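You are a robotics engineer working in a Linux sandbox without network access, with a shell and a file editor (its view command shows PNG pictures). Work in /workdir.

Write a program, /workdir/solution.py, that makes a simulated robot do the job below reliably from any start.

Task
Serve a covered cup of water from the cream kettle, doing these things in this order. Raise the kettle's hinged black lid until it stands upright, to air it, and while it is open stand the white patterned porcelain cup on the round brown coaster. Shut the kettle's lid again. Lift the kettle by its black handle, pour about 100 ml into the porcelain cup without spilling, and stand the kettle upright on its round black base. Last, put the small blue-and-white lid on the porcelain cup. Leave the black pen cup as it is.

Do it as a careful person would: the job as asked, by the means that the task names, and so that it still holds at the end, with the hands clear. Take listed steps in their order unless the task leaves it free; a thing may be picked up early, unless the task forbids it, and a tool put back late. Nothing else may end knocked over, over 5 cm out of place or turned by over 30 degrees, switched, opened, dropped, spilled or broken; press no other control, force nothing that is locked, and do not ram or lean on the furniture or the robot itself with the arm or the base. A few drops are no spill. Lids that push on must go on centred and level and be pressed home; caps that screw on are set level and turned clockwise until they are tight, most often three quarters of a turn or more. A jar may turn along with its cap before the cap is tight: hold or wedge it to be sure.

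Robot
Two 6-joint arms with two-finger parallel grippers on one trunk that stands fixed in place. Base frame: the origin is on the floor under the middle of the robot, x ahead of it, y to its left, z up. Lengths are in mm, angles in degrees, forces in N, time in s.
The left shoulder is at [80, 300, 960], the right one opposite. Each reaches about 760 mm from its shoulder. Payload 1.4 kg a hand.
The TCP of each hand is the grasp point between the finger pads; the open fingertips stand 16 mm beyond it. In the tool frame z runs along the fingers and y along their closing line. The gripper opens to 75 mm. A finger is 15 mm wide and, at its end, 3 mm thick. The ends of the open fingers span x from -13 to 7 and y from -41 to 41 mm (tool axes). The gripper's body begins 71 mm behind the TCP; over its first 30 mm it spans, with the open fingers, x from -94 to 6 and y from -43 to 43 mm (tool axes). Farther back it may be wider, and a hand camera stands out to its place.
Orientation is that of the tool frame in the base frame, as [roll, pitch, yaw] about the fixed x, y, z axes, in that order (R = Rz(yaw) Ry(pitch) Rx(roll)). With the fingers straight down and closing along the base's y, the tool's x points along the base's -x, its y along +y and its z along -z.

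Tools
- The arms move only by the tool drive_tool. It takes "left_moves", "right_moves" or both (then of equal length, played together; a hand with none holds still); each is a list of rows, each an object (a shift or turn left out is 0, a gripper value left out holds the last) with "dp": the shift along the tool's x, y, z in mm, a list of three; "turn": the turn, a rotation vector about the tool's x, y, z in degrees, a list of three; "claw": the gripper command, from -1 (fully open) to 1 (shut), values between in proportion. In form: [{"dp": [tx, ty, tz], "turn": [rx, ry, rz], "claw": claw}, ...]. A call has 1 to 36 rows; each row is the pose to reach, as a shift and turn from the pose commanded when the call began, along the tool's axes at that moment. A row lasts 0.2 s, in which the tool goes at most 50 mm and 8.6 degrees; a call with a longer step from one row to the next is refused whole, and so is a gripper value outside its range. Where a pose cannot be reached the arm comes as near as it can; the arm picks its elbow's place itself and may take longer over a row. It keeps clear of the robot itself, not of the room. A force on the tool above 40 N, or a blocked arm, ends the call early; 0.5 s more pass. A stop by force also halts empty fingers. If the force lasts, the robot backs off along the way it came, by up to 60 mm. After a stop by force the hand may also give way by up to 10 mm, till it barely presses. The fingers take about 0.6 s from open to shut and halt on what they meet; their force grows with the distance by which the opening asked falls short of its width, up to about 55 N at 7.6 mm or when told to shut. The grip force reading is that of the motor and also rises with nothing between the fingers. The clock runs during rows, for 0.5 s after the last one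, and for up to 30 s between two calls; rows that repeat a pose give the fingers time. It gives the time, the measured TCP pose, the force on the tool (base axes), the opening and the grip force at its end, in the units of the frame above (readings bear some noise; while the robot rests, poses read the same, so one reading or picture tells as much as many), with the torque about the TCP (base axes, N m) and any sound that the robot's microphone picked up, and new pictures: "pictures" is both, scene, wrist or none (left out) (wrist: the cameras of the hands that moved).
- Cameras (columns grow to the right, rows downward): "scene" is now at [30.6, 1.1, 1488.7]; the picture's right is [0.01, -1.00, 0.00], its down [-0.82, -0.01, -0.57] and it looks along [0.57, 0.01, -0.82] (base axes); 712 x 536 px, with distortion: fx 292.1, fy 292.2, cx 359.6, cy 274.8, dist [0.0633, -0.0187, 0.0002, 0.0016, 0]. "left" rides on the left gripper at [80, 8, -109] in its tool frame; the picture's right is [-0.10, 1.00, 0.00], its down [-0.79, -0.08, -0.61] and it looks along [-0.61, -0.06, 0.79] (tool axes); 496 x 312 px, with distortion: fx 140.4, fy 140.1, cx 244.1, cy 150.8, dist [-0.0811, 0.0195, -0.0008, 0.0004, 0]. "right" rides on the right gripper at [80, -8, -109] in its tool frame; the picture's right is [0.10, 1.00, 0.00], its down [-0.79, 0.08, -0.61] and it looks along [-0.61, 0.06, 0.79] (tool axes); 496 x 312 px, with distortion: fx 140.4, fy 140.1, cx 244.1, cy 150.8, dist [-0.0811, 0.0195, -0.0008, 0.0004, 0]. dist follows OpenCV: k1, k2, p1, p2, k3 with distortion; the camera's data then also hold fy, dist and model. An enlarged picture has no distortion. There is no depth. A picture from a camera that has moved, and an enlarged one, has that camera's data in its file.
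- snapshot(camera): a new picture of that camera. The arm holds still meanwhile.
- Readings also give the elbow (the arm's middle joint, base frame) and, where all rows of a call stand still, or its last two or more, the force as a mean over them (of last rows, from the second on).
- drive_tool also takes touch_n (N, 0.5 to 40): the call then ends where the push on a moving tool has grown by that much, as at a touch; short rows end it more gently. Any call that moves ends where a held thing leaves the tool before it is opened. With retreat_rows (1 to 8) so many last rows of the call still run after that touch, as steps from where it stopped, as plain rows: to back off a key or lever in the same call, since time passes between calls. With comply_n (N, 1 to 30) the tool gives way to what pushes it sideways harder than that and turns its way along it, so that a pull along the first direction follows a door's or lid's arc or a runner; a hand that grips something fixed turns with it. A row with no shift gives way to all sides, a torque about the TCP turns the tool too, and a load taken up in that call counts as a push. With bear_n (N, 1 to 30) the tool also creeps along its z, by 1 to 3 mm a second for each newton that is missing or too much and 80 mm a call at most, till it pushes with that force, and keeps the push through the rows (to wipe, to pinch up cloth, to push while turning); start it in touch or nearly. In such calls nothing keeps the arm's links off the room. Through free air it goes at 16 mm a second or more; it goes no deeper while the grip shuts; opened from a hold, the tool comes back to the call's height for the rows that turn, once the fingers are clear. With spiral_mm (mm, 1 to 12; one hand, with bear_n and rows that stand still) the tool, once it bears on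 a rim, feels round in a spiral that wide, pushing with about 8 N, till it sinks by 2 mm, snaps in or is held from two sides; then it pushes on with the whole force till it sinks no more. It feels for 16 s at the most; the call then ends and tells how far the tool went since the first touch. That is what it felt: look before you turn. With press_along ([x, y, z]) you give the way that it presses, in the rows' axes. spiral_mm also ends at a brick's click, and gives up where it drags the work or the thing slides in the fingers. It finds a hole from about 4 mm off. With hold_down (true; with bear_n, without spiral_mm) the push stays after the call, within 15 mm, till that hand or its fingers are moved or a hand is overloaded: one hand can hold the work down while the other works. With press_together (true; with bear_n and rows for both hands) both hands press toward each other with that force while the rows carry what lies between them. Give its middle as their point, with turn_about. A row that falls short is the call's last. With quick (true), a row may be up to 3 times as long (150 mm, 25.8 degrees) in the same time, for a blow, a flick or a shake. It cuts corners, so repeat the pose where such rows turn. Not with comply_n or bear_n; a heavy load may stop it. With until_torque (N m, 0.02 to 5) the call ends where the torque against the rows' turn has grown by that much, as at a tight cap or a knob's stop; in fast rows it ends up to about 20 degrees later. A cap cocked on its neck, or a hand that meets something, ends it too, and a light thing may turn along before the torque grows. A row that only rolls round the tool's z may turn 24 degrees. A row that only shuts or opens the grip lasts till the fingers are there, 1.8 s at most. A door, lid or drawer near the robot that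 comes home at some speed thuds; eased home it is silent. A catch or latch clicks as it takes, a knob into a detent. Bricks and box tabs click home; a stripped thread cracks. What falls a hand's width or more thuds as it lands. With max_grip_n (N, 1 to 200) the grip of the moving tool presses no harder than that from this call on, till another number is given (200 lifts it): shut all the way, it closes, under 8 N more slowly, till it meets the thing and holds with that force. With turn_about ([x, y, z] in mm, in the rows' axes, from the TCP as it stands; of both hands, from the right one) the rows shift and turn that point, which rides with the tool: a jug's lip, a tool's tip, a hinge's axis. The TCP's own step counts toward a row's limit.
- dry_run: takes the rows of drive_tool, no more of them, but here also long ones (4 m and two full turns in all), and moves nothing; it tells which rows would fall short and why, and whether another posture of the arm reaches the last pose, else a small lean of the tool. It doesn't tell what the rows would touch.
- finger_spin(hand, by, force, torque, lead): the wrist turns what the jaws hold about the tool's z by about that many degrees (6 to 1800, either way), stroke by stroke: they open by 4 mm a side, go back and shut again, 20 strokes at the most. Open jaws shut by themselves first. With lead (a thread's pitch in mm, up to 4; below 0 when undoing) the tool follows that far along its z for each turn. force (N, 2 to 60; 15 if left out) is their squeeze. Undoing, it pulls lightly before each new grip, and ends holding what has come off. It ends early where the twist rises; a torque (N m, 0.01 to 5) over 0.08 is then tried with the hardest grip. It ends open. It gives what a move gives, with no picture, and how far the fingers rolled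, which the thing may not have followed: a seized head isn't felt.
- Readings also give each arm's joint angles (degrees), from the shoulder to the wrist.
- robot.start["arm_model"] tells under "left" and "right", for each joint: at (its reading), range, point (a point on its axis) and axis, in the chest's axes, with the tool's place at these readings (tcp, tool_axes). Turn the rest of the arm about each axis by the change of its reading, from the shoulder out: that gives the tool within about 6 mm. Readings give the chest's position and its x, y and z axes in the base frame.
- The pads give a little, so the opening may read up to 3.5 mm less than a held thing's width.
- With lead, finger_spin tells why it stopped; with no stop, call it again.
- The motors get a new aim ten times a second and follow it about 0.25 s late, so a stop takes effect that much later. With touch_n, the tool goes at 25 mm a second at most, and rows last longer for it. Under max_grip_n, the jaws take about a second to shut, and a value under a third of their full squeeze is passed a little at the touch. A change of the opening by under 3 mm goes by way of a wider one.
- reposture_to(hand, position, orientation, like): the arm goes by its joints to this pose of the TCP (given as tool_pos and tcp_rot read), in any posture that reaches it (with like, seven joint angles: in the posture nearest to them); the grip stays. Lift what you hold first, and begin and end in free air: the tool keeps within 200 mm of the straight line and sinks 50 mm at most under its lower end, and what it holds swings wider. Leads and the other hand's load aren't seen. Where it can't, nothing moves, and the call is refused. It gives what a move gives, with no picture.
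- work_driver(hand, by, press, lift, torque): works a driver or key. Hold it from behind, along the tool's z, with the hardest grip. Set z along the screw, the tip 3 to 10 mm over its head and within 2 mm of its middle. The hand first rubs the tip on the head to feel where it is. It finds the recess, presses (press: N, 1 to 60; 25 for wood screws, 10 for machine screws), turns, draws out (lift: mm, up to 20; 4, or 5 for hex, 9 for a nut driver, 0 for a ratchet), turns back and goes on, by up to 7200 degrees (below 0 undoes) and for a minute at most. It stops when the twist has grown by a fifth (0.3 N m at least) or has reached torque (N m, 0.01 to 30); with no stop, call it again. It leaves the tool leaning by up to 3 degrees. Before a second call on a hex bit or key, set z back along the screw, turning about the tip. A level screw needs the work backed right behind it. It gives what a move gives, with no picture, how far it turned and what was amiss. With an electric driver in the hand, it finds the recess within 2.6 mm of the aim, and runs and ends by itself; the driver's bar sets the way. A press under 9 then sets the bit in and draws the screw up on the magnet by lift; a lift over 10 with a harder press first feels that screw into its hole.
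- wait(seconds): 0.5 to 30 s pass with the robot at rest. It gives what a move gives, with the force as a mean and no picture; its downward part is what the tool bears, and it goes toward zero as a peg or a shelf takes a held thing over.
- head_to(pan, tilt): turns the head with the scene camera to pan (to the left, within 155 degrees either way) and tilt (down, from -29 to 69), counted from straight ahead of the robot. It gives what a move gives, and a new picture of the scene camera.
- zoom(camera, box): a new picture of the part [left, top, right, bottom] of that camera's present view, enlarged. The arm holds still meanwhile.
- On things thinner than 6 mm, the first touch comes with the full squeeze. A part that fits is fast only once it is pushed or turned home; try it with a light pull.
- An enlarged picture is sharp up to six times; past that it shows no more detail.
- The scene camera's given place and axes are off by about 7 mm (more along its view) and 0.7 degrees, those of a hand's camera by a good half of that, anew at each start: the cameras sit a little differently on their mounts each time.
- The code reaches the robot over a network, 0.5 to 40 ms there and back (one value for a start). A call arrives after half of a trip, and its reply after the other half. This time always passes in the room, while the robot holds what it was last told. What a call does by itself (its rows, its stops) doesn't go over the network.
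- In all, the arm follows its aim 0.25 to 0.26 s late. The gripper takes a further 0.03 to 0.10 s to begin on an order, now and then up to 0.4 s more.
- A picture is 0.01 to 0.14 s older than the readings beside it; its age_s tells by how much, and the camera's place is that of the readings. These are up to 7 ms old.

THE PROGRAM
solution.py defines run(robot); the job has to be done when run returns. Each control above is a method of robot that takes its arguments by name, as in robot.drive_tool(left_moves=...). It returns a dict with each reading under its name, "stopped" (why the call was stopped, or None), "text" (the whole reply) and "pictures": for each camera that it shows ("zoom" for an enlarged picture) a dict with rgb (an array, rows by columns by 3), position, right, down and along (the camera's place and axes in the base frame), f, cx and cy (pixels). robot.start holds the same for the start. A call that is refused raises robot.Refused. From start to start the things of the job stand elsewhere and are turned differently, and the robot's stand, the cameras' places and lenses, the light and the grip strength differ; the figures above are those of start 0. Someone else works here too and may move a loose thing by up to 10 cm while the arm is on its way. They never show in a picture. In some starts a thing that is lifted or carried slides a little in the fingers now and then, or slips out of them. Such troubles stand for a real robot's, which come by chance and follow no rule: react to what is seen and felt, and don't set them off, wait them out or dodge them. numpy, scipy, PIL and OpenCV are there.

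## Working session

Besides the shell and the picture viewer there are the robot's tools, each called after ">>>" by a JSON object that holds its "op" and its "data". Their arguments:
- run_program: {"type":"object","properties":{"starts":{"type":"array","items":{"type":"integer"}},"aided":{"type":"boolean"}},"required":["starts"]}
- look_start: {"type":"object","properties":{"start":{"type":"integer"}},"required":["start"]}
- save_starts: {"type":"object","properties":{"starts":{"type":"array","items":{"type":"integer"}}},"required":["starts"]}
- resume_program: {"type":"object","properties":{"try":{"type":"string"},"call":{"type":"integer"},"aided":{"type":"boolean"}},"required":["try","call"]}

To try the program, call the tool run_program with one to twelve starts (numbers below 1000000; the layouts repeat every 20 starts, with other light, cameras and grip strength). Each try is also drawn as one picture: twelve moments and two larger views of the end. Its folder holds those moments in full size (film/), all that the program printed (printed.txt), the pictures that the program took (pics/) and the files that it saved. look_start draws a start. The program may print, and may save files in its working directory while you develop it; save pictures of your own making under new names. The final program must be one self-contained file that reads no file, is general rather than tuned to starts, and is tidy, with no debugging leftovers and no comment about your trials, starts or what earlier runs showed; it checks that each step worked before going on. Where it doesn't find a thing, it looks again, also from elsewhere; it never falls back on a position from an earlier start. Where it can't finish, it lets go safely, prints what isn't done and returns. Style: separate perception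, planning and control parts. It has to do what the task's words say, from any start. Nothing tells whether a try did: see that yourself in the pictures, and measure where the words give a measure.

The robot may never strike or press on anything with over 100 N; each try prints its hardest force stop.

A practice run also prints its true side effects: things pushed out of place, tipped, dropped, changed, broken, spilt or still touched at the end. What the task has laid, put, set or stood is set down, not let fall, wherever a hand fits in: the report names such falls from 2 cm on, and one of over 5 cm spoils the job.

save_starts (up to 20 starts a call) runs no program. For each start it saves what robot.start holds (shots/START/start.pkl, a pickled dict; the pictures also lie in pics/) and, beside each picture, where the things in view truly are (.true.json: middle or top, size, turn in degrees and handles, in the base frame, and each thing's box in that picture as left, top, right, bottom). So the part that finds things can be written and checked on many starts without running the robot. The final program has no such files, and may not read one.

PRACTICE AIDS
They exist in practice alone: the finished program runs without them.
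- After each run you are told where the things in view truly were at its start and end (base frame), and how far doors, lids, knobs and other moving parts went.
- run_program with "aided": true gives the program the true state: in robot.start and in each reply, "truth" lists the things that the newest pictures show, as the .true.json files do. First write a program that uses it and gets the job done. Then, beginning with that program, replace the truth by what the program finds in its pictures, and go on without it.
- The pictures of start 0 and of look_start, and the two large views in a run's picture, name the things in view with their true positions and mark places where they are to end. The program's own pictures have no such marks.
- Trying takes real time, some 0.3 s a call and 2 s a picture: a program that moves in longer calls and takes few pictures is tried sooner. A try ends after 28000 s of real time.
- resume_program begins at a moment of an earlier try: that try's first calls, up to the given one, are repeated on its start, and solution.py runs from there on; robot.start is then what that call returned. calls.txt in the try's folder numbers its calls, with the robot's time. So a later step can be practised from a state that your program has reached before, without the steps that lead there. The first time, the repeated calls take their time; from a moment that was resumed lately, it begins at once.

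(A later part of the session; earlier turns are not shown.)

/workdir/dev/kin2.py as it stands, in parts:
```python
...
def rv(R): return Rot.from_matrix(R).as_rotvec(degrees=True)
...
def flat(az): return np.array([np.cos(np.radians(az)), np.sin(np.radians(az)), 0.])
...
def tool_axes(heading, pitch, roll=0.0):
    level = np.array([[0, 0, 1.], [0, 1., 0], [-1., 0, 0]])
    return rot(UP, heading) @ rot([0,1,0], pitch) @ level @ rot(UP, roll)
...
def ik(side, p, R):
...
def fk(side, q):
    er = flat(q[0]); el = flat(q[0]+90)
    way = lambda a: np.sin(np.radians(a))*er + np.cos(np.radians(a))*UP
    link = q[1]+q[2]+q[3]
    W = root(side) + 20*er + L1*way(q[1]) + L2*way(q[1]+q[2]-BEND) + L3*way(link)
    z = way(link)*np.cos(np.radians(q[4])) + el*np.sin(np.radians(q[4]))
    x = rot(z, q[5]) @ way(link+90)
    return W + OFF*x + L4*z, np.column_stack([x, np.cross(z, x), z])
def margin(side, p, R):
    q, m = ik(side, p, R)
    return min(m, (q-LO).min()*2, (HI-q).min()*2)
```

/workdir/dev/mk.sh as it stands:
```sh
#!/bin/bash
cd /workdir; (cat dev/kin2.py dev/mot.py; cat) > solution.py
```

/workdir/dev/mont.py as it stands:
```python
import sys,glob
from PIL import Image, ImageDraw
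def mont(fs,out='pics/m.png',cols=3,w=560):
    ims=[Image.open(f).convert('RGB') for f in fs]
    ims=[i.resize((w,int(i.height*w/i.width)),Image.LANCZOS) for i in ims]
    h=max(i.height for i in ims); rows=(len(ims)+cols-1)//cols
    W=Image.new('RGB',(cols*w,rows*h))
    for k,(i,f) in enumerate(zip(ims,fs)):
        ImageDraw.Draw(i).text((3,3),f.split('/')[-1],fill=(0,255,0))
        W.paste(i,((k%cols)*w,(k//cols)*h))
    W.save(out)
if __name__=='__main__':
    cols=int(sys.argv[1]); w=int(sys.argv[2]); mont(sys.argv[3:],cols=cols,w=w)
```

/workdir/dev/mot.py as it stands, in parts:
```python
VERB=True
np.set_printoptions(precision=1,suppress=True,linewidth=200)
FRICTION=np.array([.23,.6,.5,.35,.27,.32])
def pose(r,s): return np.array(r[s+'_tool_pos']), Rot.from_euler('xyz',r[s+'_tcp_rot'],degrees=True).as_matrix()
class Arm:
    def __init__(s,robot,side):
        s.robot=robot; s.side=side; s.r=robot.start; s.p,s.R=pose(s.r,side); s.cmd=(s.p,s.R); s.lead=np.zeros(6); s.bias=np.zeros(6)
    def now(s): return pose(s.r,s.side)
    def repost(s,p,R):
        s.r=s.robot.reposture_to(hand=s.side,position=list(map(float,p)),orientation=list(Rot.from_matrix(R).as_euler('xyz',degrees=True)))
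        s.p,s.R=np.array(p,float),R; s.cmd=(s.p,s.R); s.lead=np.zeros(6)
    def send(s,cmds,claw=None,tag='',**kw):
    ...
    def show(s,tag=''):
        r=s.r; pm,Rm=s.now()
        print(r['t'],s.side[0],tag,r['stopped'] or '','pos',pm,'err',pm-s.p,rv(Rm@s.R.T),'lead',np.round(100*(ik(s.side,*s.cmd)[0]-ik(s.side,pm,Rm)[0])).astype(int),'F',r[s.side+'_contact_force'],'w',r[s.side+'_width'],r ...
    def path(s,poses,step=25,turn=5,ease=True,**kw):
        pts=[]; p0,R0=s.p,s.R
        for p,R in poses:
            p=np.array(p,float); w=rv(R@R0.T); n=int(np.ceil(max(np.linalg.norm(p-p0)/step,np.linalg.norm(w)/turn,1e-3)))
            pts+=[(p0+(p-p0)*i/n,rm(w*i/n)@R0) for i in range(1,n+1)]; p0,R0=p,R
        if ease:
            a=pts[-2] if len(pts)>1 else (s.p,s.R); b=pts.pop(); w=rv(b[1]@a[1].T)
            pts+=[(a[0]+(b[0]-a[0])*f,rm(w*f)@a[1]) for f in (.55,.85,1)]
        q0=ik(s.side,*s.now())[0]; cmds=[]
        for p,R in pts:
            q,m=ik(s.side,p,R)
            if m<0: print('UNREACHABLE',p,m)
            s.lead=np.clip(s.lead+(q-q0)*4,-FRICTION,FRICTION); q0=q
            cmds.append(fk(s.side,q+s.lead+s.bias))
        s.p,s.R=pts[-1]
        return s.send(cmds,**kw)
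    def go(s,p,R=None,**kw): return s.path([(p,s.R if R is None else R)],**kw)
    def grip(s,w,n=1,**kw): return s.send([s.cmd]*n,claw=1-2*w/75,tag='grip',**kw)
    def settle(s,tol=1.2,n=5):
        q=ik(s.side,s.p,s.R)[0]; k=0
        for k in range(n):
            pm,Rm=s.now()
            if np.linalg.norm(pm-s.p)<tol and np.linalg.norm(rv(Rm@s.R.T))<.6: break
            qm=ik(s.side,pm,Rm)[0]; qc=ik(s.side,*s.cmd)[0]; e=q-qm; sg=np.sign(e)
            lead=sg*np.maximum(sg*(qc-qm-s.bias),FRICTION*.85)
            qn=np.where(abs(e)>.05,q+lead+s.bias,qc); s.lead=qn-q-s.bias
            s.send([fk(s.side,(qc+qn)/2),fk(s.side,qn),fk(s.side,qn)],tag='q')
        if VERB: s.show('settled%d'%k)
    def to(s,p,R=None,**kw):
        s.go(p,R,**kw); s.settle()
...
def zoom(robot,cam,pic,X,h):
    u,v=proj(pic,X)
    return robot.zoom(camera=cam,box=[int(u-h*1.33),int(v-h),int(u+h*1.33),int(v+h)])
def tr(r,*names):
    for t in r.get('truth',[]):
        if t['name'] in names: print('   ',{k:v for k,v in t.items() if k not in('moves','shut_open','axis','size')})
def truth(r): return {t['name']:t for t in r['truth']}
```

View /workdir/pics/m.png

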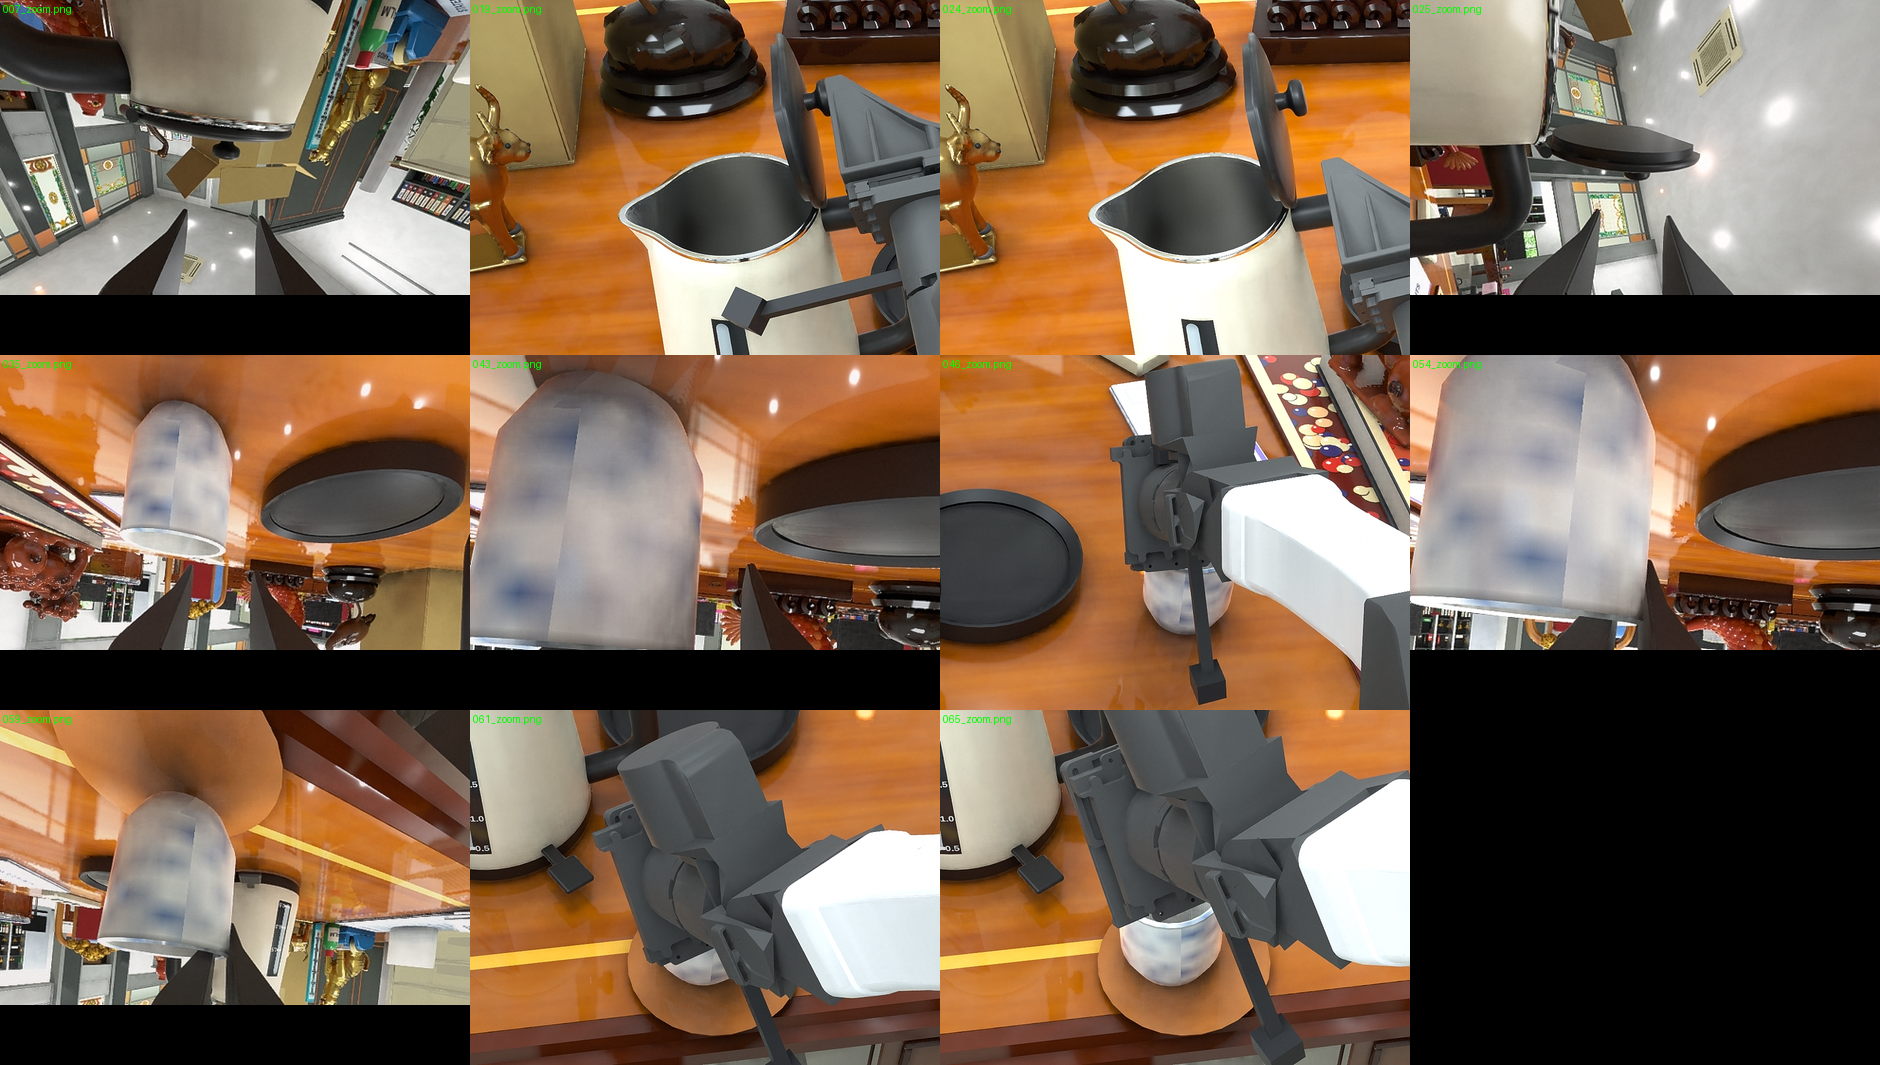

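>>> {"op": "run_program", "data": {"starts": [0], "aided": true}}

```text
start 0: the program ran to its end; ended at 73 s after 49 calls; force stops 0; side effects: none; picture: runs/008_start0/film.png
truly, at the start (base frame, mm): kettle lid middle [711.0, 67.0, 979.0], turned to -0.0 degrees (shut 0.0, open 82.0); porcelain cup middle [737.0, -275.0, 823.0], turned -134.0 degrees; coaster middle [529.0, -86.0, 784.0], turned 170.0 degrees; kettle middle [710.0, 39.0, 878.0], turned -90.0 degrees; kettle base top [800.0, -110.0, 797.0], turned 90.0 degrees; cup lid middle [564.0, -292.0, 796.0], turned 179.0 degrees; pen cup middle [615.0, -435.0, 836.0], turned -90.0 degrees; receipt pad middle [548.0, 513.0, 798.0], turned -98.0 degrees; envelope middle [550.0, 511.0, 794.0], turned -105.0 degrees; envelope middle [551.0, 509.0, 790.0], turned -110.0 degrees; notebook middle [615.0, -485.0, 783.0], turned -90.0 degrees; kettle switch middle [613.0, 15.0, 802.0], turned to -0.0 degrees (shut 0.0, open 14.0); paper stack middle [684.0, 515.0, 784.0], turned -93.0 degrees; tissue roll middle [705.0, 562.0, 839.0], turned -90.0 degrees; brass windmill middle [735.0, -550.0, 921.0], turned -125.0 degrees; windmill rotor middle [722.0, -541.0, 1011.0], turned to 0.0 degrees (shut 0.0, open 360.0)
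truly, at the end (base frame, mm): kettle lid middle [709.0, 15.0, 1036.0], turned to 81.8 degrees (shut 0.0, open 82.0); porcelain cup middle [527.0, -82.0, 830.0], turned -132.0 degrees; coaster middle [529.0, -86.0, 784.0], turned 170.0 degrees; kettle middle [709.0, 37.0, 878.0], turned -91.0 degrees; kettle base top [800.0, -110.0, 797.0], turned 90.0 degrees; cup lid middle [564.0, -292.0, 796.0], turned 179.0 degrees; kettle switch middle [612.0, 15.0, 802.0], turned to 0.0 degrees (shut 0.0, open 14.0); kettle base middle [800.0, -110.0, 791.0], turned -90.0 degrees; receipt pad middle [548.0, 513.0, 798.0], turned -98.0 degrees; envelope middle [550.0, 511.0, 794.0], turned -105.0 degrees; envelope middle [551.0, 509.0, 790.0], turned -110.0 degrees; pen cup middle [615.0, -435.0, 836.0], turned -90.0 degrees
truly, parts that move: kettle lid turns from 0 (shut) to 82 (open) degrees: -0 at the start, -0 to 82 on the way, 81.8 at the end; kettle switch turns from 0 (shut) to 14 (open) degrees: -0 at the start, -0 to -0 on the way, 0 at the end; windmill rotor turns from 0 (shut) to 360 (open) degrees: 0 at the start, 0 to 0 on the way, 0 at the end; right top desk drawer slides from 0 (shut) to 360 (open) mm: 0 at the start, 0 to 0 on the way, 0 at the end
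 'yaw': -152.0, 'tilt': 1, 'foot_top_z': [801.0, 888.0]}
61.6 r   pos [511.8 -53.2 865.9] err [ -4.9  -1.  -18.1] [-1.3  3.3  0.1] lead [  23 -278  169 -286  -74   -4] F [4.0, 2.1, -4.0] w 8.5 31.6 
62.7 r s  pos [515.9 -52.5 884.4] err [-0.8 -0.3  0.4] [ 0.1 -0.1 -0. ] lead [  22 -255  135 -266  -74  -32] F [3.6, 1.4, -2.4] w 8.5 31.1 
62.7 r settled1  pos [515.9 -52.5 884.4] err [-0.8 -0.3  0.4] [ 0.1 -0.1 -0. ] lead [  22 -255  135 -266  -74  -32] F [3.6, 1.4, -2.4] w 8.5 31.1 
    {'name': 'porcelain cup', 'centre': [524.0, -83.0, 853.0], 'yaw': -133.0, 'tilt': 3, 'foot_top_z': [808.0, 898.0]}
64.8 r   pos [517.6 -51.2 861.2] err [0.9 1.  0.2] [-0.6  0.9  0.1] lead [  15   15  206 -248  -26  -25] F [-1.1, -0.7, 3.6] w 8.5 31.8 
    {'name': 'porcelain cup', 'centre': [526.0, -82.0, 831.0], 'yaw': -132.0, 'tilt': 2, 'foot_top_z': [787.0, 875.0]}
66.6 r grip  pos [517.8 -51.4 861.5] err [1.1 0.8 0.5] [-0.5  0.9  0.1] lead [  20   18  210 -254  -32  -28] F [0.3, -0.2, -1.1] w 35.5 0.3 
68.8 r   pos [504.4 -55.4 920.1] err [ 6.5  3.6 -0.9] [-0.1 -0.   0. ] lead [  25 -216  147   -6  -27   40] F [-0.9, -2.1, 0.0] w 35.5 0.1 
    {'name': 'porcelain cup', 'centre': [527.0, -82.0, 830.0], 'yaw': -132.0, 'tilt': 0, 'foot_top_z': [788.0, 873.0]}
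      TEXT ['right hand out of reach, approached as far as the arm can: row 19 (row 19: joint 4 at its end (1 is at the shoulder); short by 6.0 mm and 7.0 degrees)']
73.1 r   pos [607.8 -31.  995.2] err [-11.5  -1.2  -9.5] [-15.5   5.5   2.3] lead [  207  1056 -1098  -975  -906   919] F [-3.3, -3.3, 3.1] w 48.4 0.1 
t: 73.1
left_tool_pos: [251.2, 431.7, 1019.6]
left_tcp_rot: [179.7, 20.1, -180.0]
left_contact_force: [0.9, 0.8, -0.3]
left_torque: [-0.01, 0.01, 0.05]
left_width: 75.0
left_finger_force: 0.0
left_joint angles: [-36.7, -15.4, 0.0, 108.4, 70.5, 78.4, -34.9]
left_elbow: [20.0, 270.0, 1214.1]
right_tool_pos: [607.8, -31.0, 995.2]
right_tcp_rot: [67.7, 22.9, 97.8]
right_contact_force: [-3.3, -3.3, 3.1]
right_torque: [-0.07, -0.04, 0.0]
right_width: 48.4
right_finger_force: 0.1
right_joint angles: [24.4, 50.1, 0.0, 106.5, -87.3, 97.1, 62.8]
right_elbow: [263.2, -208.1, 1129.1]
right hand out of reach, approached as far as the arm can: row 19 (row 19: joint 4 at its end (1 is at the shoulder); short by 6.0 mm and 7.0 degrees)
right joints allow a turn about the tool's z of: [10.0, -170.0]
chest position: [0.1, 0.1, 960.0]
chest axes: [[1.0, 0.0, 0.0], [0.0, 1.0, 0.0], [0.0, 0.0, 1.0]]
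head pan, tilt: [-7.9, 48.0]
```

```bash
cd /workdir; D=$(ls -d runs/* | tail -1); grep -v "{'name" $D/printed.txt | head -48| cut -c1-260
```

```text
7.4 r   pos [ 479.4 -151.5 1055.7] err [-0.6 -1.5 -4.3] [-0.   0.9 -0.3] lead [ 36  55 -72 -89 -10   9] F [-3.7, -1.2, -0.7] w 49.0 0.0 
10.6 r   pos [ 645.2   44.8 1032.5] err [-0.  -0.8  0.3] [ 0.2 -0.4 -0.2] lead [  24   71 -102  116   -8   34] F [-11.0, -8.4, -0.3] w 49.0 0.1 
10.6 r settled0  pos [ 645.2   44.8 1032.5] err [-0.  -0.8  0.3] [ 0.2 -0.4 -0.2] lead [  24   71 -102  116   -8   34] F [-11.0, -8.4, -0.3] w 49.0 0.1 
13.0 r   pos [ 705.2   80.6 1005.3] err [-0.5  0.1  3. ] [ 0.1 -0.3  0. ] lead [-12  96 -81  60  30  32] F [-15.1, -9.4, -0.7] w 49.0 0.0 
14.1 r s  pos [ 706.3   81.  1002.4] err [0.6 0.5 0.1] [-0. -0.  0.] lead [-10  56  -2  21  28  33] F [-10.6, -6.3, -0.2] w 49.0 0.0 
14.1 r settled1  pos [ 706.3   81.  1002.4] err [0.6 0.5 0.1] [-0. -0.  0.] lead [-10  56  -2  21  28  33] F [-10.6, -6.3, -0.2] w 49.0 0.0 
16.8 r grip  pos [ 707.8   79.  1001.1] err [ 2.1 -1.5 -1.2] [-0.   0.3 -0.5] lead [  2  24  60 -38  66  14] F [-5.1, -3.6, -0.9] w 23.4 7.7 
21.9 r   pos [ 708.8   -8.8 1050.6] err [ 3.1 -1.2 -2.9] [-1.2  1.1 -0.5] lead [  -4  103  -74 -184  -33  102] F [-5.6, -1.8, 1.7] w 23.4 7.9 
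23.7 r grip  pos [ 708.4   -7.3 1050.3] err [ 2.7  0.3 -3.2] [-1.4  1.2 -0.4] lead [ -15  107  -77 -199  -38  117] F [-5.8, -2.4, 2.0] w 45.4 0.1 
      TEXT ['right hand out of reach, approached as far as the arm can: row 4 (row 4: joint 4 at its end (1 is at the shoulder); short by 6.0 mm and 0.0 degrees)']
25.0 r   pos [ 653.2  -22.8 1017.9] err [ 8.   3.3 -1.4] [-0.3  0.8  0.1] lead [  29 -148  304 -285  -36  -48] F [7.5, 3.8, -5.7] w 45.4 0.1 
32.6 r   pos [ 569.8 -247.6 1024.6] err [9.8 2.4 4.6] [-0.1  0.4  0.1] lead [ -38 -190  404 -210  -22  -27] F [-7.0, -0.5, -3.6] w 41.4 0.2 
35.1 r   pos [ 725.1 -235.   912.2] err [8.1 4.  8.2] [ 0.   0.  -0.2] lead [ -58 -334  892 -516   70  -66] F [-2.5, 0.8, 0.8] w 41.4 0.0 
36.3 r s  pos [ 710.7 -241.6  882.1] err [ -6.3  -2.6 -21.9] [-0.4  2.4  0.1] lead [ -39 -420  707 -486   54  -35] F [8.7, 1.7, -0.8] w 41.4 0.2 
37.5 r s  pos [ 727.6 -238.3  949.8] err [10.6  0.7 45.8] [ 0.2 -3.5 -0.2] lead [  16 -471  864 -475    6   34] F [-3.4, -0.4, -1.5] w 41.4 0.1 
38.6 r s  pos [ 714.2 -237.5  903.1] err [-2.8  1.5 -0.9] [0.2 0.1 0.2] lead [  10 -379  675 -387    0   27] F [10.7, 0.2, 0.9] w 41.4 0.2 
39.7 r s  pos [ 725.7 -238.8  911.6] err [8.7 0.2 7.6] [-0.1 -0.  -0.1] lead [ -16 -349  897 -510  -14  -19] F [-10.3, -0.9, -1.0] w 41.4 0.0 
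40.8 r s  pos [ 711.4 -240.   881.1] err [ -5.6  -1.  -22.9] [-0.2  2.1 -0. ] lead [ -15 -436  674 -411   20   25] F [8.6, 0.9, -1.1] w 41.4 0.1 
40.8 r settled4  pos [ 711.4 -240.   881.1] err [ -5.6  -1.  -22.9] [-0.2  2.1 -0. ] lead [ -15 -436  674 -411   20   25] F [8.6, 0.9, -1.1] w 41.4 0.1 
42.7 r   pos [ 746.1 -236.9  866.7] err [9.1 2.1 7.7] [-0.  -0.3  0. ] lead [ -35 -557 1337 -720   38  -37] F [-5.0, -0.1, 1.4] w 41.4 0.1 
43.8 r s  pos [ 729.8 -239.3  848.3] err [ -7.2  -0.3 -10.7] [-0.2  0.3  0.1] lead [ -42 -312  629 -287   48  -20] F [-9.7, -0.6, -0.9] w 41.4 0.3 
45.0 r s  pos [ 748.3 -238.1  874.1] err [11.3  0.9 15.1] [ 0.2 -1.   0.2] lead [ -32 -598 1532 -793   15   36] F [4.0, 0.7, 2.2] w 41.4 0.0 
46.1 r s  pos [ 726.8 -236.9  845.7] err [-10.2   2.1 -13.3] [-0.1  0.2  0.1] lead [ -11 -248  550 -183   -6   27] F [-0.3, -0.8, -1.0] w 41.4 0.0 
47.2 r s  pos [ 746.2 -237.2  868.1] err [9.2 1.8 9.1] [-0.1 -0.2 -0.1] lead [ -31 -643 1538 -838   43  -33] F [-8.3, -1.2, 1.3] w 41.4 0.1 
48.3 r s  pos [ 729.2 -238.9  848.2] err [ -7.8   0.1 -10.8] [-0.1 -0.2  0. ] lead [ -43 -320  642 -246   58  -26] F [-4.0, -1.2, -0.3] w 41.4 0.0 
48.3 r settled4  pos [ 729.2 -238.9  848.2] err [ -7.8   0.1 -10.8] [-0.1 -0.2  0. ] lead [ -43 -320  642 -246   58  -26] F [-4.0, -1.2, -0.3] w 41.4 0.0 
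51.0 r grip  pos [ 729.1 -242.6  853.4] err [-7.9 -3.6 -5.6] [-1.  -0.  -0.2] lead [ -30 -303  740 -384  116   36] F [6.3, 0.6, 1.2] w 8.5 31.8 
      TEXT ['right hand out of reach, approached as far as the arm can: row 5 (row 5: the arm is stretched; short by 4.0 mm and 0.0 degrees)']
52.5 r   pos [ 737.5 -238.4  875.6] err [ 0.5  0.6 -8.4] [ 0.   2.1 -0.3] lead [ -28 -806 1631 -992   40   -8] F [-5.4, -1.4, 0.0] w 8.5 32.0 
53.6 r s  pos [ 720.8 -240.1  855.6] err [-16.2  -1.1 -28.4] [0.1 2.4 0.1] lead [ -24 -405  348 -349    8  -51] F [15.5, 1.3, -2.4] w 8.5 31.9 
55.0 r s  pos [ 737.  -237.7  876.4] err [ 0.   1.3 -7.6] [-0.1  1.7 -0.1] lead [ -39 -429  849 -553  -16  -72] F [-3.2, -0.8, -0.6] w 8.5 31.4 
56.1 r s  pos [ 729.4 -240.2  855.3] err [ -7.6  -1.2 -28.7] [-0.2  2.9  0.1] lead [ -32 -525  568 -467    5  -71] F [-8.5, -0.4, -5.1] w 8.5 31.2 
57.2 r s  pos [ 738.1 -236.2  915.8] err [ 1.1  2.8 31.8] [ 0.1 -1.   0.2] lead [  -5 -661  891 -667  -15  -72] F [4.6, 0.6, -2.2] w 8.5 31.1 
58.3 r s  pos [ 730.  -238.1  877.4] err [-7.   0.9 -6.6] [-0.1  0.9  0.4] lead [ -29 -417  318 -427   -2  -48] F [-3.7, 0.1, -3.4] w 8.5 31.6 
58.3 r settled4  pos [ 730.  -238.1  877.4] err [-7.   0.9 -6.6] [-0.1  0.9  0.4] lead [ -29 -417  318 -427   -2  -48] F [-3.7, 0.1, -3.4] w 8.5 31.6 
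61.6 r   pos [511.8 -53.2 865.9] err [ -4.9  -1.  -18.1] [-1.3  3.3  0.1] lead [  23 -278  169 -286  -74   -4] F [4.0, 2.1, -4.0] w 8.5 31.6 
62.7 r s  pos [515.9 -52.5 884.4] err [-0.8 -0.3  0.4] [ 0.1 -0.1 -0. ] lead [  22 -255  135 -266  -74  -32] F [3.6, 1.4, -2.4] w 8.5 31.1 
62.7 r settled1  pos [515.9 -52.5 884.4] err [-0.8 -0.3  0.4] [ 0.1 -0.1 -0. ] lead [  22 -255  135 -266  -74  -32] F [3.6, 1.4, -2.4] w 8.5 31.1 
64.8 r   pos [517.6 -51.2 861.2] err [0.9 1.  0.2] [-0.6  0.9  0.1] lead [  15   15  206 -248  -26  -25] F [-1.1, -0.7, 3.6] w 8.5 31.8 
66.6 r grip  pos [517.8 -51.4 861.5] err [1.1 0.8 0.5] [-0.5  0.9  0.1] lead [  20   18  210 -254  -32  -28] F [0.3, -0.2, -1.1] w 35.5 0.3 
68.8 r   pos [504.4 -55.4 920.1] err [ 6.5  3.6 -0.9] [-0.1 -0.   0. ] lead [  25 -216  147   -6  -27   40] F [-0.9, -2.1, 0.0] w 35.5 0.1 
      TEXT ['right hand out of reach, approached as far as the arm can: row 19 (row 19: joint 4 at its end (1 is at the shoulder); short by 6.0 mm and 7.0 degrees)']
73.1 r   pos [607.8 -31.  995.2] err [-11.5  -1.2  -9.5] [-15.5   5.5   2.3] lead [  207  1056 -1098  -975  -906   919] F [-3.3, -3.3, 3.1] w 48.4 0.1 
t: 73.1
left_tool_pos: [251.2, 431.7, 1019.6]
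left_tcp_rot: [179.7, 20.1, -180.0]
left_contact_force: [0.9, 0.8, -0.3]
left_torque: [-0.01, 0.01, 0.05]
```

```bash
cd /workdir
python3 - <<'E'
s=open('dev/mot.py').read()
a=s.index("    def settle"); b=s.index("    def to(")
s=s[:a]+'''    def settle(s,tol=1.5,n=6):
        q=ik(s.side,s.p,s.R)[0]; k=0; last=None
        for k in range(n):
            pm,Rm=s.now()
            if np.linalg.norm(pm-s.p)<tol and np.linalg.norm(rv(Rm@s.R.T))<.6: break
            qm=ik(s.side,pm,Rm)[0]; qc=ik(s.side,*s.cmd)[0]; e=q-qm; sg=np.sign(e)*(abs(e)>.06)
            stuck=0 if last is None else (abs(qm-last)<.03)
            want=np.where(sg!=0,sg*FRICTION,s.lead)
            qn=qc+abs(sg)*e+.7*(want-s.lead)+stuck*sg*.4*FRICTION; s.lead=want; last=qm
            s.send([fk(s.side,(qc+qn)/2),fk(s.side,qn),fk(s.side,qn)],tag='q')
        s.bias=ik(s.side,*s.cmd)[0]-ik(s.side,*s.now())[0]-s.lead if s.loaded else np.zeros(6)
        if VERB: s.show('settled%d'%k)
'''+s[b:]
s=s.replace("s.bias=np.zeros(6)\n","s.bias=np.zeros(6); s.loaded=False\n",1)
s=s.replace("q,m=ik(s.side,p,R)\n","q,m=ik(s.side,p,R)[0],margin(s.side,p,R)\n")
s=s.replace("FRICTION=np.array([.23,.6,.5,.35,.27,.32])","FRICTION=np.array([.25,.75,.7,.6,.3,.35])")
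open('dev/mot.py','w').write(s)
E
dev/mk.sh <<'E'
def run(robot):
    T=truth(robot.start)
    A=Arm(robot,'right'); L=Arm(robot,'left')
    L.repost([250,430,1020],tool_axes(0,70)); A.repost([250,-430,1020],tool_axes(0,70))
    pic=robot.head_to(pan=-8,tilt=48)['pictures']['scene']
    cup=np.array(T['porcelain cup']['centre']); cup[2]=865; co=np.array(T['coaster']['centre']); co[2]=873
    Rc=tool_axes(0,35); off=Rc[:,1]*36+[0,0,-6]-flat(0)*3
    A.go([560,-250,1000],Rc,claw=-0.1)
    A.to(cup+off+[0,0,45]-flat(0)*20,Rc)
    A.to(cup+off,Rc,step=10)
    A.grip(0,3,max_grip_n=25)
    A.go(A.p+[0,0,35],step=8)
    Rd=tool_axes(20,35); off2=Rd@Rc.T@off
    A.to(co+off2+[0,0,17],Rd)
    A.go(co+off2+[0,0,-6],Rd,step=4)
    A.grip(35,3); A.go(A.p+[0,0,90]-flat(20)*20,step=12)
    H=np.array(T['kettle']['handles'][0])+[0,0,15]
    R=tool_axes(20,25); g=H+flat(20)*8
    A.go(g-flat(20)*70+[0,0,50],R,claw=-0.35)
    robot.zoom(camera='right',box=[100,0,396,186])
    A.to(g-flat(20)*35,R,step=15); A.to(g,R,step=10)
    robot.zoom(camera='right',box=[100,0,396,186])
    A.grip(0,3,max_grip_n=200); tr(zoom(robot,'scene',pic,H+[0,50,0],70),'kettle','porcelain cup')
    A.loaded=True
    for k in range(4):
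        A.go(A.p+[0,0,20],step=5); print(A.r['right_torque']); tr(zoom(robot,'scene',pic,H+[0,50,0],70),'kettle')
    A.settle(); tr(robot.zoom(camera='right',box=[100,0,396,186]),'kettle')
E
```

```text
(no output)
```

>>> {"op": "run_program", "data": {"starts": [0], "aided": true}}

```text
start 0: the program ran to its end; ended at 59 s after 44 calls; force stops 0; side effects: kettle is still touched; picture: runs/009_start0/film.png
truly, at the start (base frame, mm): kettle lid middle [711.0, 67.0, 979.0], turned to -0.0 degrees (shut 0.0, open 82.0); porcelain cup middle [737.0, -275.0, 823.0], turned -134.0 degrees; coaster middle [529.0, -86.0, 784.0], turned 170.0 degrees; kettle middle [710.0, 39.0, 878.0], turned -90.0 degrees; kettle base top [800.0, -110.0, 797.0], turned 90.0 degrees; cup lid middle [564.0, -292.0, 796.0], turned 179.0 degrees; pen cup middle [615.0, -435.0, 836.0], turned -90.0 degrees; receipt pad middle [548.0, 513.0, 798.0], turned -98.0 degrees; envelope middle [550.0, 511.0, 794.0], turned -105.0 degrees; envelope middle [551.0, 509.0, 790.0], turned -110.0 degrees; notebook middle [615.0, -485.0, 783.0], turned -90.0 degrees; kettle switch middle [613.0, 15.0, 802.0], turned to -0.0 degrees (shut 0.0, open 14.0); paper stack middle [684.0, 515.0, 784.0], turned -93.0 degrees; tissue roll middle [705.0, 562.0, 839.0], turned -90.0 degrees; brass windmill middle [735.0, -550.0, 921.0], turned -125.0 degrees; windmill rotor middle [722.0, -541.0, 1011.0], turned to 0.0 degrees (shut 0.0, open 360.0)
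truly, at the end (base frame, mm): kettle lid middle [726.0, 66.0, 989.0], turned to -0.0 degrees (shut 0.0, open 82.0); porcelain cup middle [529.0, -84.0, 830.0], turned -107.0 degrees; coaster middle [512.0, -67.0, 784.0], turned 168.0 degrees; kettle middle [704.0, 32.0, 893.0], turned -97.0 degrees; kettle base top [800.0, -110.0, 797.0], turned 90.0 degrees; cup lid middle [564.0, -292.0, 796.0], turned 179.0 degrees; kettle switch middle [593.0, 15.0, 837.0], turned to -0.0 degrees (shut 0.0, open 14.0); kettle base middle [800.0, -110.0, 791.0], turned -90.0 degrees; receipt pad middle [548.0, 513.0, 798.0], turned -98.0 degrees; envelope middle [550.0, 511.0, 794.0], turned -105.0 degrees; envelope middle [551.0, 509.0, 790.0], turned -110.0 degrees; pen cup middle [615.0, -435.0, 836.0], turned -90.0 degrees; envelope middle [955.0, -349.0, 786.0], turned 7.0 degrees; envelope middle [957.0, -348.0, 782.0], turned 7.0 degrees
truly, parts that move: kettle lid turns from 0 (shut) to 82 (open) degrees: -0 at the start, -0 to -0 on the way, -0 at the end; kettle switch turns from 0 (shut) to 14 (open) degrees: -0 at the start, -0 to -0 on the way, -0 at the end; windmill rotor turns from 0 (shut) to 360 (open) degrees: 0 at the start, 0 to 0 on the way, 0 at the end
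] err [ 0.4 -0.7 -0.5] [ 0.   0.  -0.2] lead [ -24 -106   38  -72   31   33] F [5.0, 0.8, -0.8] w 51.0 0.2 
50.2 r grip  pos [717.7 -54.6 905.7] err [ 0.2 -2.3 -2.3] [-0.9 -0.3  0.5] lead [-13 -93 -22 -33  -2 161] F [0.8, 1.8, -0.4] w 23.2 54.5 
    {'name': 'porcelain cup', 'centre': [529.0, -84.0, 830.0], 'yaw': -107.0, 'tilt': 0, 'foot_top_z': [788.0, 873.0]}
    {'name': 'kettle', 'centre': [716.0, 40.0, 881.0], 'yaw': -93.0, 'tilt': 4, 'foot_top_z': [777.0, 986.0], 'handles': [[711.0, -54.0, 894.0]]}
52.0 r   pos [710.6 -53.5 907.6] err [ -6.9  -1.2 -20.4] [-2.8  2.2  0.6] lead [ -11 -143 -169  -76   29  212] F [-6.7, -3.1, -4.3] w 23.2 55.0 
[-0.24, -0.74, -0.03]
    {'name': 'kettle', 'centre': [713.0, 41.0, 881.0], 'yaw': -94.0, 'tilt': 3, 'foot_top_z': [779.0, 983.0], 'handles': [[707.0, -52.0, 895.0]]}
53.7 r   pos [707.3 -56.8 912.8] err [-10.2  -4.5 -35.2] [-3.5  4.2  0.6] lead [ -42 -191 -253 -153   74  216] F [-7.1, -1.3, -7.6] w 23.1 54.6 
[-0.34, -0.65, -0.05]
    {'name': 'kettle', 'centre': [710.0, 38.0, 884.0], 'yaw': -95.0, 'tilt': 4, 'foot_top_z': [779.0, 989.0], 'handles': [[703.0, -55.0, 900.0]]}
55.4 r   pos [706.9 -57.7 916.6] err [-10.6  -5.4 -51.4] [-4.   6.1  0.5] lead [ -34 -213 -151 -276   72  192] F [-9.5, -1.6, -7.6] w 23.1 54.5 
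[-0.26, -0.65, -0.11]
    {'name': 'kettle', 'centre': [710.0, 37.0, 886.0], 'yaw': -95.0, 'tilt': 6, 'foot_top_z': [778.0, 995.0], 'handles': [[702.0, -56.0, 904.0]]}
57.2 r   pos [703.9 -59.5 922.9] err [-13.6  -7.2 -65.1] [-4.8  8.1  0.3] lead [ -34 -267 -203 -390   93  188] F [-7.0, -2.3, -8.2] w 22.9 54.2 
[-0.32, -0.5, -0.05]
    {'name': 'kettle', 'centre': [706.0, 34.0, 890.0], 'yaw': -96.0, 'tilt': 9, 'foot_top_z': [776.0, 1004.0], 'handles': [[699.0, -58.0, 910.0]]}
      TEXT ['stops so far: 1', 'stopped in row 3 (right hand): the arm was blocked; the commanded pose is now the measured one']
58.8 r q stopped in row 3 (right hand): the arm was blocked; the commanded pose is now the measured one pos [700.7 -60.3 927.6] err [-16.8  -8.  -60.4] [-5.3  8.4  0.4] lead [  -52  -634  -353 -1035   174   366] F [-8.0, -3.5, -2.8] w 22.8 54.8 
58.8 r settled1 stopped in row 3 (right hand): the arm was blocked; the commanded pose is now the measured one pos [700.7 -60.3 927.6] err [0. 0. 0.] [0. 0. 0.] lead [0 0 0 0 0 0] F [-8.0, -3.5, -2.8] w 22.8 54.8 
    {'name': 'kettle', 'centre': [704.0, 32.0, 893.0], 'yaw': -97.0, 'tilt': 11, 'foot_top_z': [774.0, 1012.0], 'handles': [[696.0, -60.0, 916.0]]}
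```

```bash
cd /workdir; D=$(ls -d runs/* | tail -1); grep -v "{'name" $D/printed.txt | head -19| cut -c1-160; tail -1 $D/calls.txt;  python3 dev/mont.py 4 400 $D/pics/*zoom.png
```

```text
7.4 r   pos [ 560.9 -250.5  999.3] err [ 0.9 -0.5 -0.7] [-0.1  0.3  0.2] lead [  39   39  -21 -101  -58   58] F [-5.1, -0.8, -0.6] w 40.9 0.0 
10.0 r   pos [ 713.1 -237.9  905.2] err [-0.9  1.1  1.2] [-0.1 -0.1 -0.1] lead [ -42  111 -116   78   56  -38] F [-9.5, -1.7, 0.0] w 40.9 0.1 
11.1 r settled1  pos [ 714.8 -240.1  904.1] err [ 0.8 -1.1  0.1] [0.3 0.2 0.1] lead [-20  77 -37  16  12 -41] F [-3.6, -0.6, 0.6] w 40.9 0.0 
13.1 r   pos [ 734.6 -239.1  861.4] err [ 0.6 -0.1  2.4] [-0.2 -0.5  0.1] lead [ -27  113 -123    5   39  -15] F [-13.2, -1.5, 1.2] w 40.9 0.1 
14.2 r settled1  pos [ 734.8 -239.2  859.5] err [ 0.8 -0.2  0.5] [0.2 0.1 0. ] lead [-17  80 -41  31  19  26] F [-5.0, -1.0, 1.9] w 40.9 0.1 
16.9 r grip  pos [ 735.5 -242.5  860.2] err [ 1.5 -3.5  1.2] [ 0.2  0.1 -0.5] lead [ 7 67  1  1 40 11] F [-3.5, -0.2, 0.9] w 7.2 34.9 
18.8 r   pos [ 723.  -239.5  868.8] err [-11.   -0.5 -25.2] [-0.3  3.9  0.2] lead [  25 -170 -204 -102    6  -37] F [0.3, -0.3, -3.7] w 7.0 34.4 
22.1 r   pos [506.5 -57.  869.8] err [ -7.4  -3.8 -14.2] [-1.1  2.5 -0.2] lead [  22 -156   24 -209  -29   -8] F [4.6, 3.0, -3.3] w 7.0 33.8 
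25.5 r settled3  pos [513.4 -53.1 884. ] err [-0.5  0.1  0. ] [-0.1  0.1 -0.2] lead [  22  -39 -136 -158  -73  -14] F [-2.0, -2.8, -2.7] w 7.0 34.2 
27.6 r   pos [514.  -53.2 867.5] err [ 0.1 -0.   6.5] [ 0.4 -0.3  0.2] lead [  -4  168   68 -106  -10  -17] F [-1.0, -0.7, 6.2] w 6.9 34.3 
29.3 r grip  pos [514.7 -52.3 869.3] err [0.8 0.9 8.3] [ 0.7 -0.6  0.3] lead [ -6 180  66 -74 -17 -23] F [0.7, 1.5, 0.4] w 34.9 0.1 
31.9 r   pos [494.8 -60.1 950.7] err [-0.3 -0.1 -0.3] [-0.3  0.   0.1] lead [ 19 -77 -67  48 -19  53] F [1.2, -1.2, -2.8] w 34.9 0.0 
34.2 r   pos [651.9 -76.1 958.2] err [0.2 0.1 0.2] [ 0.   0.1 -0. ] lead [-24  68 -46  21  27 -43] F [-7.5, -3.3, -1.2] w 50.9 0.1 
36.1 r   pos [686.2 -65.  914.6] err [ 1.6 -0.8  6.6] [ 0.2 -0.6  0.1] lead [-10 116 -40 -71   8 -20] F [-7.7, -2.6, 1.7] w 50.9 0.0 
42.8 r settled5  pos [686.9 -65.1 912.2] err [ 2.3 -0.9  4.2] [ 0.4 -0.7 -0. ] lead [  0 275 174 209  22  94] F [2.8, 0.5, 8.6] w 50.9 0.1 
44.5 r   pos [716.  -53.5 906.9] err [-1.5 -1.2 -1.1] [-0.5  0.8 -0.2] lead [  9  70 -14 -81   6  35] F [-9.4, -3.6, 0.6] w 51.0 0.2 
48.9 r settled4  pos [717.9 -53.  907.5] err [ 0.4 -0.7 -0.5] [ 0.   0.  -0.2] lead [ -24 -106   38  -72   31   33] F [5.0, 0.8, -0.8] w 51.0 0.2 
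50.2 r grip  pos [717.7 -54.6 905.7] err [ 0.2 -2.3 -2.3] [-0.9 -0.3  0.5] lead [-13 -93 -22 -33  -2 161] F [0.8, 1.8, -0.4] w 23.2 54.5 
52.0 r   pos [710.6 -53.5 907.6] err [ -6.9  -1.2 -20.4] [-2.8  2.2  0.6] lead [ -11 -143 -169  -76   29  212] F [-6.7, -3.1, -4.3] w 23.2 55.0 
44 58.8 s zoom
```

View /workdir/pics/m.png

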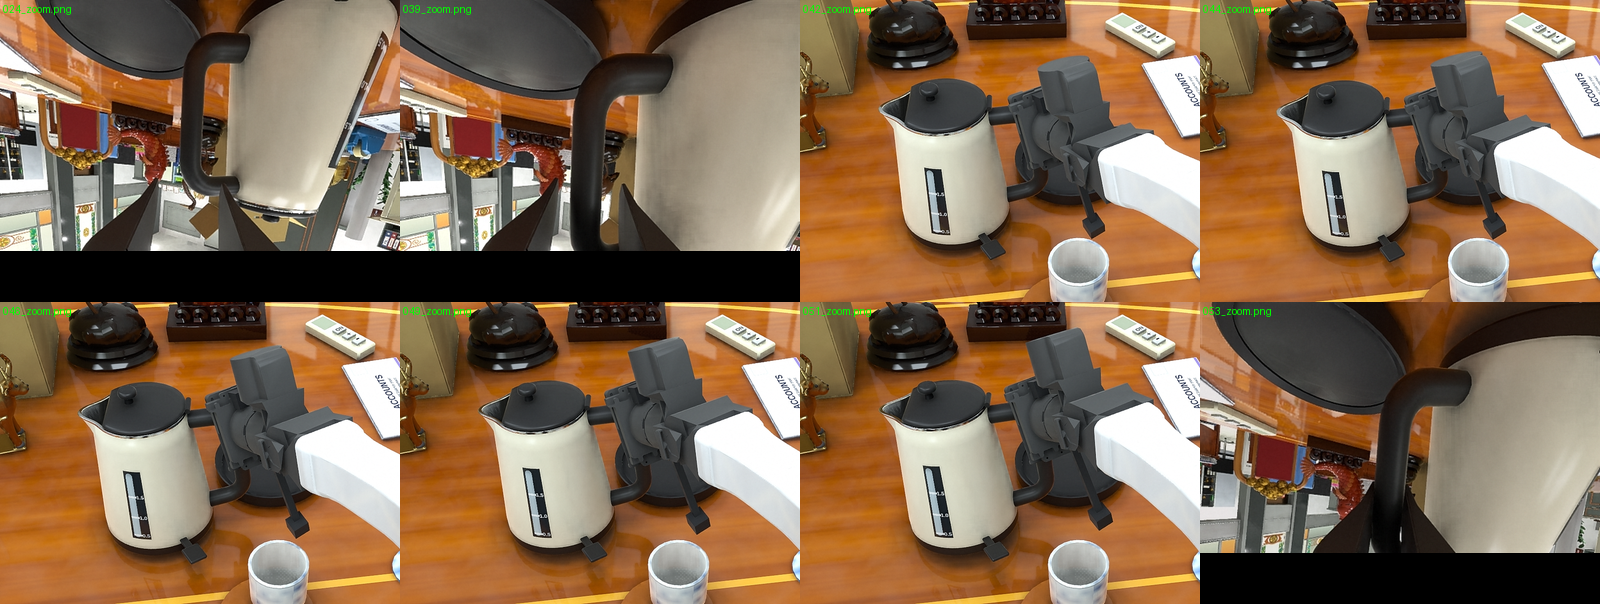

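```bash
cd /workdir; sed -n 34,40p runs/009_start0/calls.txt; cat >> dev/kin2.py <<'E'
def jac(side, q):
    p, R = fk(side, q); J = np.zeros((6, 6))
    for j in range(6):
        p2, R2 = fk(side, q + np.eye(6)[j]*.01)
        J[:3, j] = (p2-p)/1000/np.radians(.01); J[3:, j] = rv(R2@R.T)/.01
    return J
E
dev/mk.sh <<'E'
import pickle
def run(robot):
    A=Arm(robot,'right'); log=[]
    q=ik('right',*A.now())[0]; A.cmd=fk('right',q+np.array([-13,-93,-22,-33,-2,161])/100)
    K=np.array([80,80,80,40,10,10.])
    R=tool_axes(20,25); g=np.array([717.5,-52.3,908])
    com=R.T@np.array([-8,115,-40.])
    for W in (2,4,6,7,8,9,10,11,12,13,14):
        p=g+[0,0,15]; q=ik('right',p,R)[0]; F=np.array([0,0,W]); tau=jac('right',q).T@np.r_[F,np.cross(R@com/1000,F)]
        qn=q+np.degrees(tau/K); qc=ik('right',*A.cmd)[0]; A.p,A.R=p,R
        r=A.send([fk('right',qc+(qn-qc)*f) for f in (.25,.5,.75,1,1)],tag='W%d'%W)
        qm=ik('right',*A.now())[0]
        t=jac('right',qm).T@np.r_[r['right_contact_force'],r['right_torque']]
        print('     tau',t*10,'K',-t/np.radians(qn-qm),'cmd',A.cmd[0]-A.now()[0])
        tr(robot.snapshot(camera='right'),'kettle')
        if r['stopped'] or A.now()[0][2]>935: break
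E
```

```text
34 50.2 s zoom
35 52.0 s drive_tool
36 52.0 s zoom
37 53.7 s drive_tool
38 53.7 s zoom
39 55.4 s drive_tool
40 55.4 s zoom
```

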